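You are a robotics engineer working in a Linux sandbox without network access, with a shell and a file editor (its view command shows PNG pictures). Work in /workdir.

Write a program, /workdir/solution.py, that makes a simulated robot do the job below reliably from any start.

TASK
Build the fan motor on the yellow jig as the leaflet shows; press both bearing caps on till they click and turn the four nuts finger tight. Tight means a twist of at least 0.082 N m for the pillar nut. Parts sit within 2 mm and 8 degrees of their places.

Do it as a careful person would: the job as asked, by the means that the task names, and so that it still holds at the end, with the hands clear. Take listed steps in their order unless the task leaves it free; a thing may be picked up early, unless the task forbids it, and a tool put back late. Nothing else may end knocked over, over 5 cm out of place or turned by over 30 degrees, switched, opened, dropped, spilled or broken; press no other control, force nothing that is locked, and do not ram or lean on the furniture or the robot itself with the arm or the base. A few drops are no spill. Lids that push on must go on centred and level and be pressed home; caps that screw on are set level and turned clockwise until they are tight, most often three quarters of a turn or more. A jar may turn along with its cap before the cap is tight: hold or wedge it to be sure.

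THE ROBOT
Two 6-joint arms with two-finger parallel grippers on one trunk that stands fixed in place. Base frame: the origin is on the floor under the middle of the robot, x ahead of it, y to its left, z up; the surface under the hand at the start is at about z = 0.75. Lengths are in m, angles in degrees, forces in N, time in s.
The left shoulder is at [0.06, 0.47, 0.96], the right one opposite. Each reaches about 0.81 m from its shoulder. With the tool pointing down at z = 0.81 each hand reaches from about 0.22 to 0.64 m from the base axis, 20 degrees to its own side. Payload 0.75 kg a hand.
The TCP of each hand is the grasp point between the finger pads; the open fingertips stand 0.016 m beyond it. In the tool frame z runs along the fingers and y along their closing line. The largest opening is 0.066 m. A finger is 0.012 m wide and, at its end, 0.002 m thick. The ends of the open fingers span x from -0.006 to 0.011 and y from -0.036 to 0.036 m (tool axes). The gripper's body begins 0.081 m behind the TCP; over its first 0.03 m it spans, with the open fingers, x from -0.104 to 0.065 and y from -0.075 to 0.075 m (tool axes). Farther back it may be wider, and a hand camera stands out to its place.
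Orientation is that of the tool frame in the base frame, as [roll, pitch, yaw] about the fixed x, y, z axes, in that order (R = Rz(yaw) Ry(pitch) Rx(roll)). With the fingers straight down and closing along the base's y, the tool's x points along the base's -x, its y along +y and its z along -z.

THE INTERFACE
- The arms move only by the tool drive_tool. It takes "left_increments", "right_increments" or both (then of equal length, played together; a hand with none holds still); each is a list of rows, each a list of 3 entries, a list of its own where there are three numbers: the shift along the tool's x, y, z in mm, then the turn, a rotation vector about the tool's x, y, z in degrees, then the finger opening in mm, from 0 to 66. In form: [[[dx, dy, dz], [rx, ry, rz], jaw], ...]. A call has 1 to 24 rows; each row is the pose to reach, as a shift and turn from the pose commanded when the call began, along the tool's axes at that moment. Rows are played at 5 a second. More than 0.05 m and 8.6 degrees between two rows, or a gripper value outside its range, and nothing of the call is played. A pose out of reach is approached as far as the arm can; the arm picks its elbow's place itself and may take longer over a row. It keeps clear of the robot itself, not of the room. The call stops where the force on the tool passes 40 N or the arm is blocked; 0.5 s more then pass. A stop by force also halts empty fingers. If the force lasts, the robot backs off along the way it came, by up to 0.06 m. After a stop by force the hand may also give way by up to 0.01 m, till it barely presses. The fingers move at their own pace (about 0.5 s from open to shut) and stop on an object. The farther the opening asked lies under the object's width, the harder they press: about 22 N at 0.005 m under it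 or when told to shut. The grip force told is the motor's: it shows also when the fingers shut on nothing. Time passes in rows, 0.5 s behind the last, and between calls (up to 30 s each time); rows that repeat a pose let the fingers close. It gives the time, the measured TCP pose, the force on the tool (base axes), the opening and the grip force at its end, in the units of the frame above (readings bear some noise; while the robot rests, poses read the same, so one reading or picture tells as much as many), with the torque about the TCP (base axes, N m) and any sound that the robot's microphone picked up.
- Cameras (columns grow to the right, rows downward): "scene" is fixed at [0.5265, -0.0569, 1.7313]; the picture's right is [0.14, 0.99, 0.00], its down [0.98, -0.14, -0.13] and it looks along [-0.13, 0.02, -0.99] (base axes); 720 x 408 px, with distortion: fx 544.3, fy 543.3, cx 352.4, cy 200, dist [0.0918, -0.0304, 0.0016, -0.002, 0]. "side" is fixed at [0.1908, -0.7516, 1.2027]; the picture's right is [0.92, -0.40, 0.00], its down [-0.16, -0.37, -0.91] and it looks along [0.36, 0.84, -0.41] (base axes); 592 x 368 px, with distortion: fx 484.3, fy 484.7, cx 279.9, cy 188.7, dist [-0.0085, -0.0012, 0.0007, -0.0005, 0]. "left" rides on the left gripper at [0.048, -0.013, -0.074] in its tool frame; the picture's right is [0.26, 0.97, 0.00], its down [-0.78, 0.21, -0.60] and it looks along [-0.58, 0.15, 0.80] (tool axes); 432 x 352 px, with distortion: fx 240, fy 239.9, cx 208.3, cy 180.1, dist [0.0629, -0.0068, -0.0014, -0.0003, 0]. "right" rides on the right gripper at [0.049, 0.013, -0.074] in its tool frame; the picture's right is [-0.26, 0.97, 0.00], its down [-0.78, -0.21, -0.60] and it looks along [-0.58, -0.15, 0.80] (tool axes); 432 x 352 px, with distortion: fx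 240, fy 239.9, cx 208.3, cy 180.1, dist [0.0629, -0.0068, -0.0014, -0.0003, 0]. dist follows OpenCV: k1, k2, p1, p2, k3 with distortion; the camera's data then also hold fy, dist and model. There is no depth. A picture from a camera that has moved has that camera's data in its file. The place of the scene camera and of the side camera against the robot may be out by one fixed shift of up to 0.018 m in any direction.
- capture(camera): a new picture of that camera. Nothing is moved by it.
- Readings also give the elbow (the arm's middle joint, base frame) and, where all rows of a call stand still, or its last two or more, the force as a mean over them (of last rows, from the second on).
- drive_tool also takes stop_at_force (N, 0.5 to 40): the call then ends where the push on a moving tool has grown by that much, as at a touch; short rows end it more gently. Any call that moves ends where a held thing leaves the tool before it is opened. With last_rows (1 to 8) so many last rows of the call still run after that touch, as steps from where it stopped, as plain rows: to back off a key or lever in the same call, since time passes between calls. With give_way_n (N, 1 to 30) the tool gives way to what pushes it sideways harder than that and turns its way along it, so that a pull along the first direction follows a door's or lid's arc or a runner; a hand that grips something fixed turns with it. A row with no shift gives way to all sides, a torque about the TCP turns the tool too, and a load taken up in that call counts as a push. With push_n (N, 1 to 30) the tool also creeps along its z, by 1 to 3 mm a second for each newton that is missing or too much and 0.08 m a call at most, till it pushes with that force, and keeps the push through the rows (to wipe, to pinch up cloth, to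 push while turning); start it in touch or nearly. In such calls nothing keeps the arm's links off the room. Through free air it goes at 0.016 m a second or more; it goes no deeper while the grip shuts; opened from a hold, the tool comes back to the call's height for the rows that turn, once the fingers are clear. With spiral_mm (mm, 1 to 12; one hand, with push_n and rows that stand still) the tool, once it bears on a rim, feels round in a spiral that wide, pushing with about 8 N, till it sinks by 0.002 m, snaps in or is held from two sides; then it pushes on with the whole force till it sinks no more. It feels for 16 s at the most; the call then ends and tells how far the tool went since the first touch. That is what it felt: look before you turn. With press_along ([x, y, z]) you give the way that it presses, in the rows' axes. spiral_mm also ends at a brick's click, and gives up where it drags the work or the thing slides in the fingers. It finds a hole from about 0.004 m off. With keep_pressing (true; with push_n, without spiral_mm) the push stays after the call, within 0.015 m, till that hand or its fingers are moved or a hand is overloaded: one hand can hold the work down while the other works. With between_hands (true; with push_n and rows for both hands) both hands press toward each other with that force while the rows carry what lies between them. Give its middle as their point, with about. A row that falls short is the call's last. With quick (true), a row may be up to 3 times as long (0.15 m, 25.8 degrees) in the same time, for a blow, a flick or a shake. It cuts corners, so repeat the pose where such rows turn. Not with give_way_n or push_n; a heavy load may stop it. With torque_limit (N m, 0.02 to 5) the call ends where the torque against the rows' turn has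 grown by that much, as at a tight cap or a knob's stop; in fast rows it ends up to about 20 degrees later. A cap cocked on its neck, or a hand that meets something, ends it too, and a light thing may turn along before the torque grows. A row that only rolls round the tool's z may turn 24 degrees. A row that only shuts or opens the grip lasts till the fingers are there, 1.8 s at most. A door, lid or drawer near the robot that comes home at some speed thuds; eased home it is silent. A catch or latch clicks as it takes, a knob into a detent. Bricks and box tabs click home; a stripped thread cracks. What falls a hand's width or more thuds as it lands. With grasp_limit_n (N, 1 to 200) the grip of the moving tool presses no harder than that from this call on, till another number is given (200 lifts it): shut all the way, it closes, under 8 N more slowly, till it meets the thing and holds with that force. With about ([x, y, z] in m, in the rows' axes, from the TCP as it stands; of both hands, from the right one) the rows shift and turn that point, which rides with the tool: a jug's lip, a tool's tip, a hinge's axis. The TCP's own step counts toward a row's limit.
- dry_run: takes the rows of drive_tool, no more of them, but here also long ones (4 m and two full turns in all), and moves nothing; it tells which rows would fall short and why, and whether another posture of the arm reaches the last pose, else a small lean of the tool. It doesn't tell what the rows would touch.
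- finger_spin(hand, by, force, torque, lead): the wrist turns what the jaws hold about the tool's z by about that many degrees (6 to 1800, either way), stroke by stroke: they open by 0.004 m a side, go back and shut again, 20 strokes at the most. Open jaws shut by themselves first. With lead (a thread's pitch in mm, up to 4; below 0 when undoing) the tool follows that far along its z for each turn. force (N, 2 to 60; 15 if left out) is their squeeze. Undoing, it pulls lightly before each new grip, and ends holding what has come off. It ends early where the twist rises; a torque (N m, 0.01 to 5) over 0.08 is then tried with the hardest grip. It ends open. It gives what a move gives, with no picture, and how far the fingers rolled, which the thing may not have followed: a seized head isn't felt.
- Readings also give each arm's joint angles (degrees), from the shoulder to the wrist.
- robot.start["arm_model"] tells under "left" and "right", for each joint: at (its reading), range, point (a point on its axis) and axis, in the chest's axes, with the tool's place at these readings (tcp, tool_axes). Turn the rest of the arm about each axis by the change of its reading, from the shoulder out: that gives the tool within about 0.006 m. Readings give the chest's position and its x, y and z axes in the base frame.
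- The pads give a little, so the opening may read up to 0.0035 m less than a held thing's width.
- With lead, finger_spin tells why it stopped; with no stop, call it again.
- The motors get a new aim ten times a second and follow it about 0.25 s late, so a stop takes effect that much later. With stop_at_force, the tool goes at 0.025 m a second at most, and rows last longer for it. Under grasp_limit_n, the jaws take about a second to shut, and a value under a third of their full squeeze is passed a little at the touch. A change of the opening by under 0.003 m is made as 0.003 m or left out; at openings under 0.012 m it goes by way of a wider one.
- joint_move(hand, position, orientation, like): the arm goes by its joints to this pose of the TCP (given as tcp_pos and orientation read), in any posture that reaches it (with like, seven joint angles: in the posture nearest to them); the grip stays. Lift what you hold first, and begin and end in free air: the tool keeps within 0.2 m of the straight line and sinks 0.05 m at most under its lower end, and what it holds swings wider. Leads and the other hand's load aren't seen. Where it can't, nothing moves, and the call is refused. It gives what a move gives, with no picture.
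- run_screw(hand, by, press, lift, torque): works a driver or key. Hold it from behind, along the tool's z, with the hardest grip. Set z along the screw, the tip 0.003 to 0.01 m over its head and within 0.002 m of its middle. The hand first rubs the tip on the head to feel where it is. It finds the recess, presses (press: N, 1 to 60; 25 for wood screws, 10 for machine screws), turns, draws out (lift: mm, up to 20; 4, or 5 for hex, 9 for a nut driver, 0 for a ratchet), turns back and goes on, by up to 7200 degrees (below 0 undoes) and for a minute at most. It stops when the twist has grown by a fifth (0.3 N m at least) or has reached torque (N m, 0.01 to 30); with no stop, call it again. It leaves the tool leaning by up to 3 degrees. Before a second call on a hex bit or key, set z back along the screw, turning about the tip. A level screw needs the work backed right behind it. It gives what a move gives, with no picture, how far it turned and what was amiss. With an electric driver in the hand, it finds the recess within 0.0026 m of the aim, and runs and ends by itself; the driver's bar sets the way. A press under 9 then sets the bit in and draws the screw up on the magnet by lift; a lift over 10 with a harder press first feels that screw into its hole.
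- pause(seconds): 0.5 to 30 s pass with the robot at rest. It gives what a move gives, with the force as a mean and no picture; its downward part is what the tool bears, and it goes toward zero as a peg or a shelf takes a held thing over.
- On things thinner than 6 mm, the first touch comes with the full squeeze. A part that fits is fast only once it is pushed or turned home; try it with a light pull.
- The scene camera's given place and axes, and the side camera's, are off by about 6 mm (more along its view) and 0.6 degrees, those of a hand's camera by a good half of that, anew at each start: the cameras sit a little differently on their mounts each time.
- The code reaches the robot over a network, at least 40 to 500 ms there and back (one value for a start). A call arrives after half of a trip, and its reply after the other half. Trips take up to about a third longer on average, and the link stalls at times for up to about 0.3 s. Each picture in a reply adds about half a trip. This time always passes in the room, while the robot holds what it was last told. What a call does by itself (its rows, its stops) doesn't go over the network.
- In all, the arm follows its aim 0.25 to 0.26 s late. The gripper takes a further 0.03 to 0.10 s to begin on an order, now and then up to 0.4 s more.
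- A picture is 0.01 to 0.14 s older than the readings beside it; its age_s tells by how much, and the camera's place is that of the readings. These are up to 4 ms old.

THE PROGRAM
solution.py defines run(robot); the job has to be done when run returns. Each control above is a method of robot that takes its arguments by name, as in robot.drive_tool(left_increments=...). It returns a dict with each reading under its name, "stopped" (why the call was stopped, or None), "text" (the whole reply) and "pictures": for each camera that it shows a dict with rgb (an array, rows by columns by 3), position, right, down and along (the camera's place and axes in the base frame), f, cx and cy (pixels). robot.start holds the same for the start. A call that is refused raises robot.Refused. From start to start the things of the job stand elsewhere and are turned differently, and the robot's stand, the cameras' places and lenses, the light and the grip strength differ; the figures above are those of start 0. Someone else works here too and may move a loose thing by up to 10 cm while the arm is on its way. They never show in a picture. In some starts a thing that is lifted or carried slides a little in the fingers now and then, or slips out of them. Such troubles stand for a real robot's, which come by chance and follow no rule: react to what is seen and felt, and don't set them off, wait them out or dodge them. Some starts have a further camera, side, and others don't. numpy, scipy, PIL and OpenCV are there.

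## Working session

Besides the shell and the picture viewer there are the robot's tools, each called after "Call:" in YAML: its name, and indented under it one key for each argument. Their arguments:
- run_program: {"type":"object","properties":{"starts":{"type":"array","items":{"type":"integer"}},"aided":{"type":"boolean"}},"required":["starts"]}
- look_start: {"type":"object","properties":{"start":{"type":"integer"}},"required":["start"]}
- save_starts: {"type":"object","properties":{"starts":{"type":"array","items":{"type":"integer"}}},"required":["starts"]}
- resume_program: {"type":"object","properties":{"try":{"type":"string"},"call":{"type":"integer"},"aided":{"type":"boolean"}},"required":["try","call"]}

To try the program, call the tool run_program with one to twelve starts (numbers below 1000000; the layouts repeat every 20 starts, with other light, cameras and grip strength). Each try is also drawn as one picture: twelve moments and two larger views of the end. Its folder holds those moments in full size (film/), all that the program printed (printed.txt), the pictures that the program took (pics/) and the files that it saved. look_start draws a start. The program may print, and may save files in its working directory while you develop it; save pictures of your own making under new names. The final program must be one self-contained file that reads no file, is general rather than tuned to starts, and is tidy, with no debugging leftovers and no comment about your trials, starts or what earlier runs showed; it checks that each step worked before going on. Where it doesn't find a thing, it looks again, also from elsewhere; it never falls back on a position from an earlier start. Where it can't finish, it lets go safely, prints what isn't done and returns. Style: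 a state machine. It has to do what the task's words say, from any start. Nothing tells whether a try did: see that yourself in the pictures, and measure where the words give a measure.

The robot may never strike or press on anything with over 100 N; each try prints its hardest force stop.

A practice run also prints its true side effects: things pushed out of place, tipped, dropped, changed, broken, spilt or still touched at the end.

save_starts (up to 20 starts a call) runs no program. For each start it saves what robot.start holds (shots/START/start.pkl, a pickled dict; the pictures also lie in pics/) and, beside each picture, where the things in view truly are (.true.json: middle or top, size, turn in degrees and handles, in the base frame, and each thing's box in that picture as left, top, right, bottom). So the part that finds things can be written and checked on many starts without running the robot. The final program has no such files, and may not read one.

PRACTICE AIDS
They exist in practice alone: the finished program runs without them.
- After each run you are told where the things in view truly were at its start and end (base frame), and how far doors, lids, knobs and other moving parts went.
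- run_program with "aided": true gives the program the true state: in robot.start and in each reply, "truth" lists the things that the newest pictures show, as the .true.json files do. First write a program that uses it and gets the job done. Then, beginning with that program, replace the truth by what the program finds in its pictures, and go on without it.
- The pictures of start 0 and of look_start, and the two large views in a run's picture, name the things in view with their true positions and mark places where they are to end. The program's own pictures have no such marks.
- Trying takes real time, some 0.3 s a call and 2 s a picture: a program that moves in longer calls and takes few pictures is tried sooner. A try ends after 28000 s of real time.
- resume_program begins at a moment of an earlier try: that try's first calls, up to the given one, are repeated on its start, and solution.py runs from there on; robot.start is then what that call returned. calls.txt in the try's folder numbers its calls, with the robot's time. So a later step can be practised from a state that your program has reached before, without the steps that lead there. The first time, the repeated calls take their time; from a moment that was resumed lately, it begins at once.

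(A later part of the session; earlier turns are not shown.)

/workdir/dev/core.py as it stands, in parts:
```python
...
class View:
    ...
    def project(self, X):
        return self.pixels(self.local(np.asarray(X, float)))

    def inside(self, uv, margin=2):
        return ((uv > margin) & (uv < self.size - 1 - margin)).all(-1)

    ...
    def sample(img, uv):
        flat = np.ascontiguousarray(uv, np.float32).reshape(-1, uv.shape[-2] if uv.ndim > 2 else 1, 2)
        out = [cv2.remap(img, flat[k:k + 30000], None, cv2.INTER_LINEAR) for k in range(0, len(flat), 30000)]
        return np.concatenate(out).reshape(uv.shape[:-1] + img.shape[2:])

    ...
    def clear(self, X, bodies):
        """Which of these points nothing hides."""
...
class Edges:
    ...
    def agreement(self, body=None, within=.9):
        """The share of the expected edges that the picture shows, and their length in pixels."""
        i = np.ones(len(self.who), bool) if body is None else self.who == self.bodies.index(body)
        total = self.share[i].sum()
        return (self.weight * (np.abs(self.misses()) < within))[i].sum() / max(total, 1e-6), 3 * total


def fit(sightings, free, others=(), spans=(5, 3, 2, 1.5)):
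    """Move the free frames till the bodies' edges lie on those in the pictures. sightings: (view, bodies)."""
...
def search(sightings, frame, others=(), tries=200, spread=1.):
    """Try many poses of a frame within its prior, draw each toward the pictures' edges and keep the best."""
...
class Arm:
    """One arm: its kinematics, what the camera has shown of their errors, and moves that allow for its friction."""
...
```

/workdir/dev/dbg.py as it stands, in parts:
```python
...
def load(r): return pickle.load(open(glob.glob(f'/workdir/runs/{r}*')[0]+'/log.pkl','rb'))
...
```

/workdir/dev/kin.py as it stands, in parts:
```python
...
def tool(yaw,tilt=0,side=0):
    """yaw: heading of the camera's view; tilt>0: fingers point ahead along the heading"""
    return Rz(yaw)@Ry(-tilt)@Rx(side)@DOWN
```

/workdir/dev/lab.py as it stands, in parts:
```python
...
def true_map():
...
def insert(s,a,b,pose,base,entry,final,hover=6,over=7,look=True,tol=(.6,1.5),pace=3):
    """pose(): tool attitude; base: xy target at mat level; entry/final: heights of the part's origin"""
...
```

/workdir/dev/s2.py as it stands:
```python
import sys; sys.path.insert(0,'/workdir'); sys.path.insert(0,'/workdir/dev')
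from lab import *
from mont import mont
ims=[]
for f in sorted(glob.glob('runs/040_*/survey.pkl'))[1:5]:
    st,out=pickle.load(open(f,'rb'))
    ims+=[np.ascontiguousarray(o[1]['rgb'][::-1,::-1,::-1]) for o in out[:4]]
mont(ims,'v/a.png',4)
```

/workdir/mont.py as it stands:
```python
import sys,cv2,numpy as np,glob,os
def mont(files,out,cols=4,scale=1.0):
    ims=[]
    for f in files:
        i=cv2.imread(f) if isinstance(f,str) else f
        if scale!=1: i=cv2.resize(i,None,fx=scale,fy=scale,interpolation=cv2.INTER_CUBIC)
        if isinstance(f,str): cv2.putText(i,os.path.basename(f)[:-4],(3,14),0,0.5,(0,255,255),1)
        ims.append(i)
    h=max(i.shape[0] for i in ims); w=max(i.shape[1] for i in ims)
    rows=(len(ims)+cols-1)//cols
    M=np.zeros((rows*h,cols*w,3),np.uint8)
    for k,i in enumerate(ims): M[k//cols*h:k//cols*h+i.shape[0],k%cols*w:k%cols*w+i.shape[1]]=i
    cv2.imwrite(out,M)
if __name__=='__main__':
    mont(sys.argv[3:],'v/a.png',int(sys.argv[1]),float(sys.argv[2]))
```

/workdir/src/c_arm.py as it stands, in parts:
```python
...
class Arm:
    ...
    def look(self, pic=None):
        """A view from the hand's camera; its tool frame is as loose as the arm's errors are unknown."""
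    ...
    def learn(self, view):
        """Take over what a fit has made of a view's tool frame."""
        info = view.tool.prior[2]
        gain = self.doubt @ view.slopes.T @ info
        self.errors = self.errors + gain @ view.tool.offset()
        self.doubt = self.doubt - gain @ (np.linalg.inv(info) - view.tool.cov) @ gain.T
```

Call:
run_program:
  starts: [24,27,31,33,38,39]

```text
start 24: the program ran to its end; ended at 13 s after 11 calls; force stops 0; side effects: none; picture: runs/040_start24/film.png
truly, at the start (base frame, m): rear end bell middle [0.475, 0.075, 0.768], turned -90.0 degrees; front end bell middle [0.475, -0.195, 0.769], turned -90.0 degrees; stator middle [0.585, 0.075, 0.778], turned -90.0 degrees; armature middle [0.595, 0.165, 0.825], turned -90.0 degrees; nylon spacer middle [0.595, 0.215, 0.764], turned -90.0 degrees; shaft bush middle [0.455, 0.155, 0.763], turned -90.0 degrees; felt ring middle [0.455, 0.208, 0.762], turned -90.0 degrees; shaft bush middle [0.455, -0.275, 0.763], turned -90.0 degrees; felt ring middle [0.455, -0.328, 0.762], turned -90.0 degrees; fibre washer middle [0.57, -0.175, 0.769], turned -90.0 degrees; fibre washer middle [0.57, -0.223, 0.769], turned -90.0 degrees; fibre washer middle [0.57, -0.271, 0.769], turned -90.0 degrees; fibre washer middle [0.57, -0.319, 0.769], turned -90.0 degrees; bearing cap middle [0.515, 0.175, 0.764], turned -90.0 degrees; bearing cap middle [0.515, -0.295, 0.764], turned -90.0 degrees; pillar nut middle [0.62, -0.175, 0.769], turned -90.0 degrees
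truly, at the end (base frame, m): rear end bell middle [0.475, 0.075, 0.768], turned -90.0 degrees; front end bell middle [0.475, -0.195, 0.769], turned -90.0 degrees; stator middle [0.585, 0.075, 0.778], turned -90.0 degrees; armature middle [0.595, 0.165, 0.825], turned -90.0 degrees; nylon spacer middle [0.595, 0.215, 0.764], turned -90.0 degrees; shaft bush middle [0.455, 0.155, 0.763], turned -90.0 degrees; felt ring middle [0.455, 0.208, 0.762], turned -90.0 degrees; shaft bush middle [0.455, -0.275, 0.763], turned -90.0 degrees; felt ring middle [0.455, -0.328, 0.762], turned -90.0 degrees; fibre washer middle [0.57, -0.175, 0.769], turned -90.0 degrees; fibre washer middle [0.57, -0.223, 0.769], turned -90.0 degrees; fibre washer middle [0.57, -0.271, 0.769], turned -90.0 degrees; fibre washer middle [0.57, -0.319, 0.769], turned -90.0 degrees; bearing cap middle [0.515, 0.175, 0.764], turned -90.0 degrees; bearing cap middle [0.515, -0.295, 0.764], turned -90.0 degrees; pillar nut middle [0.62, -0.175, 0.769], turned -90.0 degrees
left [385. 108. 950.] 1
right [ 387. -223.  948.] 1
left [479. 175. 934.] 1
right [ 479. -289.  931.] 1

start 27: the program ran to its end; ended at 13 s after 11 calls; force stops 0; side effects: none; picture: runs/040_start27/film.png
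truly, at the start (base frame, m): rear end bell middle [0.475, 0.075, 0.768], turned -90.0 degrees; front end bell middle [0.475, -0.195, 0.769], turned -90.0 degrees; stator middle [0.585, 0.075, 0.778], turned -90.0 degrees; armature middle [0.595, 0.165, 0.825], turned -90.0 degrees; nylon spacer middle [0.595, 0.215, 0.764], turned -90.0 degrees; shaft bush middle [0.455, 0.155, 0.763], turned -90.0 degrees; felt ring middle [0.455, 0.208, 0.762], turned -90.0 degrees; shaft bush middle [0.455, -0.275, 0.763], turned -90.0 degrees; felt ring middle [0.455, -0.328, 0.762], turned -90.0 degrees; fibre washer middle [0.57, -0.175, 0.769], turned -90.0 degrees; fibre washer middle [0.57, -0.223, 0.769], turned -90.0 degrees; fibre washer middle [0.57, -0.271, 0.769], turned -90.0 degrees; fibre washer middle [0.57, -0.319, 0.769], turned -90.0 degrees; bearing cap middle [0.515, 0.175, 0.764], turned -90.0 degrees; bearing cap middle [0.515, -0.295, 0.764], turned -90.0 degrees; pillar nut middle [0.62, -0.175, 0.769], turned -90.0 degrees
truly, at the end (base frame, m): rear end bell middle [0.475, 0.075, 0.768], turned -90.0 degrees; front end bell middle [0.475, -0.195, 0.769], turned -90.0 degrees; stator middle [0.585, 0.075, 0.778], turned -90.0 degrees; armature middle [0.595, 0.165, 0.825], turned -90.0 degrees; nylon spacer middle [0.595, 0.215, 0.764], turned -90.0 degrees; shaft bush middle [0.455, 0.155, 0.763], turned -90.0 degrees; felt ring middle [0.455, 0.208, 0.762], turned -90.0 degrees; shaft bush middle [0.455, -0.275, 0.763], turned -90.0 degrees; felt ring middle [0.455, -0.328, 0.762], turned -90.0 degrees; fibre washer middle [0.57, -0.175, 0.769], turned -90.0 degrees; fibre washer middle [0.57, -0.223, 0.769], turned -90.0 degrees; fibre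 washer middle [0.57, -0.271, 0.769], turned -90.0 degrees; fibre washer middle [0.57, -0.319, 0.769], turned -90.0 degrees; bearing cap middle [0.515, 0.175, 0.764], turned -90.0 degrees; bearing cap middle [0.515, -0.295, 0.764], turned -90.0 degrees; pillar nut middle [0.62, -0.175, 0.769], turned -90.0 degrees
left [388. 106. 948.] 1
right [ 383. -220.  948.] 1
left [478. 172. 931.] 1
right [ 476. -289.  932.] 1

start 31: the program ran to its end; ended at 13 s after 11 calls; force stops 0; side effects: none; picture: runs/040_start31/film.png
truly, at the start (base frame, m): rear end bell middle [0.475, 0.075, 0.768], turned -90.0 degrees; front end bell middle [0.475, -0.195, 0.769], turned -90.0 degrees; stator middle [0.585, 0.075, 0.778], turned -90.0 degrees; armature middle [0.595, 0.165, 0.825], turned -90.0 degrees; nylon spacer middle [0.595, 0.215, 0.764], turned -90.0 degrees; shaft bush middle [0.455, 0.155, 0.763], turned -90.0 degrees; felt ring middle [0.455, 0.208, 0.762], turned -90.0 degrees; shaft bush middle [0.455, -0.275, 0.763], turned -90.0 degrees; felt ring middle [0.455, -0.328, 0.762], turned -90.0 degrees; fibre washer middle [0.57, -0.175, 0.769], turned -90.0 degrees; fibre washer middle [0.57, -0.223, 0.769], turned -90.0 degrees; fibre washer middle [0.57, -0.271, 0.769], turned -90.0 degrees; fibre washer middle [0.57, -0.319, 0.769], turned -90.0 degrees; bearing cap middle [0.515, 0.175, 0.764], turned -90.0 degrees; bearing cap middle [0.515, -0.295, 0.764], turned -90.0 degrees; pillar nut middle [0.62, -0.175, 0.769], turned -90.0 degrees
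truly, at the end (base frame, m): rear end bell middle [0.475, 0.075, 0.768], turned -90.0 degrees; front end bell middle [0.475, -0.195, 0.769], turned -90.0 degrees; stator middle [0.585, 0.075, 0.778], turned -90.0 degrees; armature middle [0.595, 0.165, 0.825], turned -90.0 degrees; nylon spacer middle [0.595, 0.215, 0.764], turned -90.0 degrees; shaft bush middle [0.455, 0.155, 0.763], turned -90.0 degrees; felt ring middle [0.455, 0.208, 0.762], turned -90.0 degrees; shaft bush middle [0.455, -0.275, 0.763], turned -90.0 degrees; felt ring middle [0.455, -0.328, 0.762], turned -90.0 degrees; fibre washer middle [0.57, -0.175, 0.769], turned -90.0 degrees; fibre washer middle [0.57, -0.223, 0.769], turned -90.0 degrees; fibre washer middle [0.57, -0.271, 0.769], turned -90.0 degrees; fibre washer middle [0.57, -0.319, 0.769], turned -90.0 degrees; bearing cap middle [0.515, 0.175, 0.764], turned -90.0 degrees; bearing cap middle [0.515, -0.295, 0.764], turned -90.0 degrees; pillar nut middle [0.62, -0.175, 0.769], turned -90.0 degrees
left [383. 110. 947.] 1
right [ 384. -222.  947.] 1
left [477. 179. 931.] 1
right [ 477. -291.  931.] 1

start 33: the program ran to its end; ended at 12 s after 11 calls; force stops 0; side effects: none; picture: runs/040_start33/film.png
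truly, at the start (base frame, m): rear end bell middle [0.475, 0.075, 0.768], turned -90.0 degrees; front end bell middle [0.475, -0.195, 0.769], turned -90.0 degrees; stator middle [0.585, 0.075, 0.778], turned -90.0 degrees; armature middle [0.595, 0.165, 0.825], turned -90.0 degrees; nylon spacer middle [0.595, 0.215, 0.764], turned -90.0 degrees; shaft bush middle [0.455, 0.155, 0.763], turned -90.0 degrees; felt ring middle [0.455, 0.208, 0.762], turned -90.0 degrees; shaft bush middle [0.455, -0.275, 0.763], turned -90.0 degrees; felt ring middle [0.455, -0.328, 0.762], turned -90.0 degrees; fibre washer middle [0.57, -0.175, 0.769], turned -90.0 degrees; fibre washer middle [0.57, -0.223, 0.769], turned -90.0 degrees; fibre washer middle [0.57, -0.271, 0.769], turned -90.0 degrees; fibre washer middle [0.57, -0.319, 0.769], turned -90.0 degrees; bearing cap middle [0.515, 0.175, 0.764], turned -90.0 degrees; bearing cap middle [0.515, -0.295, 0.764], turned -90.0 degrees; pillar nut middle [0.62, -0.175, 0.769], turned -90.0 degrees
truly, at the end (base frame, m): rear end bell middle [0.475, 0.075, 0.768], turned -90.0 degrees; front end bell middle [0.475, -0.195, 0.769], turned -90.0 degrees; stator middle [0.585, 0.075, 0.778], turned -90.0 degrees; armature middle [0.595, 0.165, 0.825], turned -90.0 degrees; nylon spacer middle [0.595, 0.215, 0.764], turned -90.0 degrees; shaft bush middle [0.455, 0.155, 0.763], turned -90.0 degrees; felt ring middle [0.455, 0.208, 0.762], turned -90.0 degrees; shaft bush middle [0.455, -0.275, 0.763], turned -90.0 degrees; felt ring middle [0.455, -0.328, 0.762], turned -90.0 degrees; fibre washer middle [0.57, -0.175, 0.769], turned -90.0 degrees; fibre washer middle [0.57, -0.223, 0.769], turned -90.0 degrees; fibre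 washer middle [0.57, -0.271, 0.769], turned -90.0 degrees; fibre washer middle [0.57, -0.319, 0.769], turned -90.0 degrees; bearing cap middle [0.515, 0.175, 0.764], turned -90.0 degrees; bearing cap middle [0.515, -0.295, 0.764], turned -90.0 degrees; pillar nut middle [0.62, -0.175, 0.769], turned -90.0 degrees
left [384. 105. 943.] 1
right [ 379. -222.  948.] 1
left [475. 174. 926.] 1
right [ 473. -293.  933.] 1

start 38: the program ran to its end; ended at 12 s after 11 calls; force stops 0; side effects: none; picture: runs/040_start38/film.png
truly, at the start (base frame, m): rear end bell middle [0.475, 0.075, 0.768], turned -90.0 degrees; front end bell middle [0.475, -0.195, 0.769], turned -90.0 degrees; stator middle [0.585, 0.075, 0.778], turned -90.0 degrees; armature middle [0.595, 0.165, 0.825], turned -90.0 degrees; nylon spacer middle [0.595, 0.215, 0.764], turned -90.0 degrees; shaft bush middle [0.455, 0.155, 0.763], turned -90.0 degrees; felt ring middle [0.455, 0.208, 0.762], turned -90.0 degrees; shaft bush middle [0.455, -0.275, 0.763], turned -90.0 degrees; felt ring middle [0.455, -0.328, 0.762], turned -90.0 degrees; fibre washer middle [0.57, -0.175, 0.769], turned -90.0 degrees; fibre washer middle [0.57, -0.223, 0.769], turned -90.0 degrees; fibre washer middle [0.57, -0.271, 0.769], turned -90.0 degrees; fibre washer middle [0.57, -0.319, 0.769], turned -90.0 degrees; bearing cap middle [0.515, 0.175, 0.764], turned -90.0 degrees; bearing cap middle [0.515, -0.295, 0.764], turned -90.0 degrees; pillar nut middle [0.62, -0.175, 0.769], turned -90.0 degrees
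truly, at the end (base frame, m): rear end bell middle [0.475, 0.075, 0.768], turned -90.0 degrees; front end bell middle [0.475, -0.195, 0.769], turned -90.0 degrees; stator middle [0.585, 0.075, 0.778], turned -90.0 degrees; armature middle [0.595, 0.165, 0.825], turned -90.0 degrees; nylon spacer middle [0.595, 0.215, 0.764], turned -90.0 degrees; shaft bush middle [0.455, 0.155, 0.763], turned -90.0 degrees; felt ring middle [0.455, 0.208, 0.762], turned -90.0 degrees; shaft bush middle [0.455, -0.275, 0.763], turned -90.0 degrees; felt ring middle [0.455, -0.328, 0.762], turned -90.0 degrees; fibre washer middle [0.57, -0.175, 0.769], turned -90.0 degrees; fibre washer middle [0.57, -0.223, 0.769], turned -90.0 degrees; fibre washer middle [0.57, -0.271, 0.769], turned -90.0 degrees; fibre washer middle [0.57, -0.319, 0.769], turned -90.0 degrees; bearing cap middle [0.515, 0.175, 0.764], turned -90.0 degrees; bearing cap middle [0.515, -0.295, 0.764], turned -90.0 degrees; pillar nut middle [0.62, -0.175, 0.769], turned -90.0 degrees
left [383. 107. 948.] 1
right [ 382. -224.  948.] 1
left [476. 177. 932.] 1
right [ 477. -293.  932.] 1

start 39: the program ran to its end; ended at 15 s after 11 calls; force stops 0; side effects: none; picture: runs/040_start39/film.png
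truly, at the start (base frame, m): rear end bell middle [0.475, 0.075, 0.768], turned -90.0 degrees; front end bell middle [0.475, -0.195, 0.769], turned -90.0 degrees; stator middle [0.585, 0.075, 0.778], turned -90.0 degrees; armature middle [0.595, 0.165, 0.825], turned -90.0 degrees; nylon spacer middle [0.595, 0.215, 0.764], turned -90.0 degrees; shaft bush middle [0.455, 0.155, 0.763], turned -90.0 degrees; felt ring middle [0.455, 0.208, 0.762], turned -90.0 degrees; shaft bush middle [0.455, -0.275, 0.763], turned -90.0 degrees; felt ring middle [0.455, -0.328, 0.762], turned -90.0 degrees; fibre washer middle [0.57, -0.175, 0.769], turned -90.0 degrees; fibre washer middle [0.57, -0.223, 0.769], turned -90.0 degrees; fibre washer middle [0.57, -0.271, 0.769], turned -90.0 degrees; fibre washer middle [0.57, -0.319, 0.769], turned -90.0 degrees; bearing cap middle [0.515, 0.175, 0.764], turned -90.0 degrees; bearing cap middle [0.515, -0.295, 0.764], turned -90.0 degrees; pillar nut middle [0.62, -0.175, 0.769], turned -90.0 degrees
truly, at the end (base frame, m): rear end bell middle [0.475, 0.075, 0.768], turned -90.0 degrees; front end bell middle [0.475, -0.195, 0.769], turned -90.0 degrees; stator middle [0.585, 0.075, 0.778], turned -90.0 degrees; armature middle [0.595, 0.165, 0.825], turned -90.0 degrees; nylon spacer middle [0.595, 0.215, 0.764], turned -90.0 degrees; shaft bush middle [0.455, 0.155, 0.763], turned -90.0 degrees; felt ring middle [0.455, 0.208, 0.762], turned -90.0 degrees; shaft bush middle [0.455, -0.275, 0.763], turned -90.0 degrees; felt ring middle [0.455, -0.328, 0.762], turned -90.0 degrees; fibre washer middle [0.57, -0.175, 0.769], turned -90.0 degrees; fibre washer middle [0.57, -0.223, 0.769], turned -90.0 degrees; fibre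 washer middle [0.57, -0.271, 0.769], turned -90.0 degrees; fibre washer middle [0.57, -0.319, 0.769], turned -90.0 degrees; bearing cap middle [0.515, 0.175, 0.764], turned -90.0 degrees; bearing cap middle [0.515, -0.295, 0.764], turned -90.0 degrees; pillar nut middle [0.62, -0.175, 0.769], turned -90.0 degrees
left [385. 108. 948.] 1
right [ 386. -221.  950.] 1
left [478. 176. 932.] 1
right [ 477. -288.  934.] 1
```

```bash
cd /workdir; sed -i 's/039_/040_/; s/\[:3\]:/[1:5]:/' dev/s2.py; python dev/s2.py
```

```text
(no output)
```

View /workdir/v/a.png

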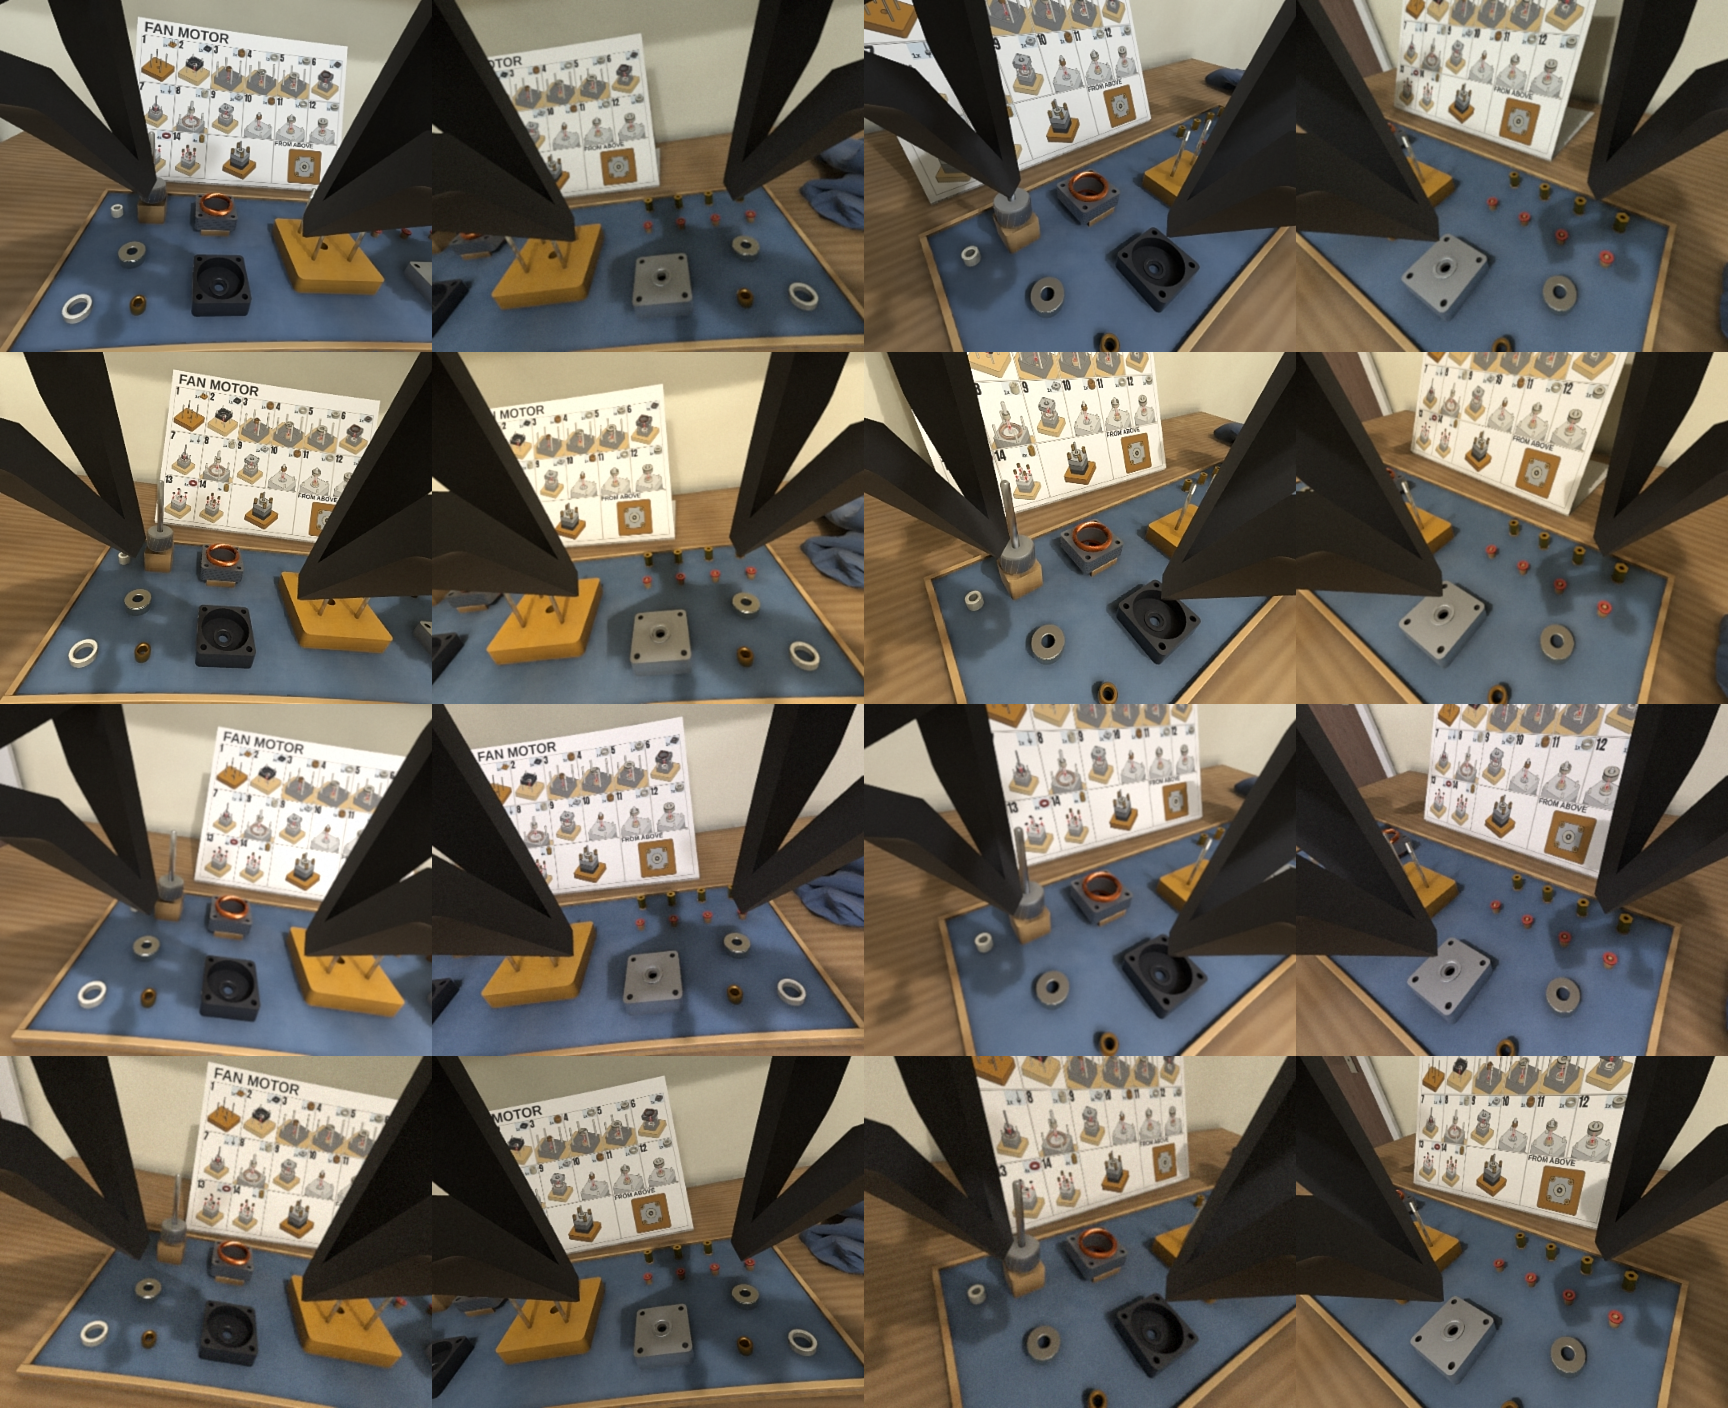

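```bash
cd /workdir; cat > dev/s3.py <<'E'
import sys; sys.path.insert(0,'/workdir'); sys.path.insert(0,'/workdir/dev')
from lab import *
class Fake:
    def __init__(s,st): s.start=st
def views():
    for f in sorted(glob.glob('runs/040_*/survey.pkl'))+sorted(glob.glob('runs/039_*/survey.pkl')):
        st,out=pickle.load(open(f,'rb')); A={n:Arm(Fake(st),n) for n in('left','right')}; B=list(true_map().values())
        for n,pic,q,gap in [(n,st['pictures'][n],A[n].q,66) for n in A]+out[:4]:
            a=A[n]; a.q=q; v=a.look(pic); search([(v,B)],v.tool,tries=600); e=fit([(v,B)],[v.tool],spans=(4,3,2,1.5))[0]; a.learn(v)
            if e.agreement()[0]>.45: yield v,B
            else: print('bad',f,n,e.agreement())
S={}
for v,B in views():
    G=np.stack(np.meshgrid(np.arange(430,640,6.),np.arange(-350,240,6.),758.),-1).reshape(-1,3); uv=v.project(G); ok=v.inside(uv)&v.clear(G,B)
    lg=np.log(v.img+8); mat=np.median(v.sample(lg,uv[ok]),0)
    def note(k,X,others):
        uv=v.project(X); ok=v.inside(uv)&v.clear(X,others)
        if ok.mean()>.8:
            c=v.sample(lg,uv[ok])-mat; S.setdefault(k,[]).append(np.c_[c.mean(1),c[:,0]-c[:,2],c[:,1]-(c[:,0]+c[:,2])/2])
    note('mat',G[ok],B)
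    note('table',np.stack(np.meshgrid(np.arange(385,405,4.),np.arange(-100,100,6.)+v.tool.p[1],750.),-1).reshape(-1,3),B)
    for b in B:
        k=b.name.rstrip('LR0123')
        if k in('tray','block'): continue
        r0,r1,h={'jig':(10,45,23.8),'rear bell':(10,27,19),'front bell':(10,27,19.8),'stator':(18.5,22.5,26),'armature':(5,16,20),'bush':(0,6,6),'felt':(8.3,11,6),'cap':(6.5,13.5,12),'spacer':(4.5,7,11),'washer':(3.5,6,2),'nut':(0,5,10)}[k]
        X=np.array([[r*np.cos(t),r*np.sin(t),h] for r in np.sqrt(np.linspace(r0**2,r1**2,6)) for t in np.arange(20)*.314])+b.p
        note(k,X,[o for o in B if o is not b])
pickle.dump(S,open('v/colours.pkl','wb'))
for k,L in S.items():
    M=np.array([np.median(c,0) for c in L]); w=np.mean([c.std(0) for c in L],0)
    print('%-10s'%k,len(L),'med',np.median(M,0),'lo',np.percentile(M,3,0),'hi',np.percentile(M,97,0),'within',w)
E
time python dev/s3.py
```

```text
mat        78 med [-0.   -0.01  0.  ] lo [-0.   -0.02 -0.  ] hi [0.   0.01 0.01] within [0.21 0.1  0.01]
table      26 med [0.23 0.83 0.06] lo [0.18 0.79 0.05] hi [0.31 0.88 0.07] within [0.05 0.03 0.01]
rear bell  38 med [-0.92  0.28 -0.01] lo [-1.    0.24 -0.02] hi [-0.68  0.3   0.  ] within [0.38 0.06 0.02]
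stator     39 med [-0.45  1.39 -0.  ] lo [-0.64  1.14 -0.04] hi [-0.26  1.55  0.03] within [0.38 0.26 0.05]
armature   29 med [0.13 0.42 0.03] lo [0.02 0.37 0.02] hi [0.28 0.43 0.04] within [0.13 0.04 0.01]
spacer     29 med [0.37 0.41 0.04] lo [0.11 0.37 0.03] hi [0.65 0.44 0.05] within [0.11 0.03 0.01]
bush       67 med [-0.63  1.09  0.15] lo [-0.86  0.8   0.05] hi [-0.49  1.49  0.21] within [0.46 0.3  0.07]
cap        78 med [0.08 0.51 0.04] lo [-0.04  0.46  0.03] hi [0.19 0.58 0.07] within [0.09 0.04 0.01]
front bell 39 med [0.34 0.34 0.01] lo [0.17 0.28 0.  ] hi [0.69 0.43 0.04] within [0.07 0.01 0.  ]
felt       46 med [0.64 0.39 0.03] lo [0.45 0.32 0.02] hi [0.81 0.43 0.04] within [0.13 0.02 0.  ]
washer     147 med [-0.17  1.04 -0.23] lo [-0.56  0.83 -0.28] hi [-0.05  1.2  -0.16] within [0.07 0.16 0.02]
nut        157 med [-0.79  1.34  0.32] lo [-1.11  1.17  0.26] hi [-0.59  1.55  0.4 ] within [0.2  0.24 0.07]
jig        4 med [0.14 1.47 0.28] lo [0.04 1.44 0.26] hi [0.16 1.49 0.29] within [0.1  0.16 0.05]
real	0m25.837s
user	0m44.223s
sys	0m0.747s
```

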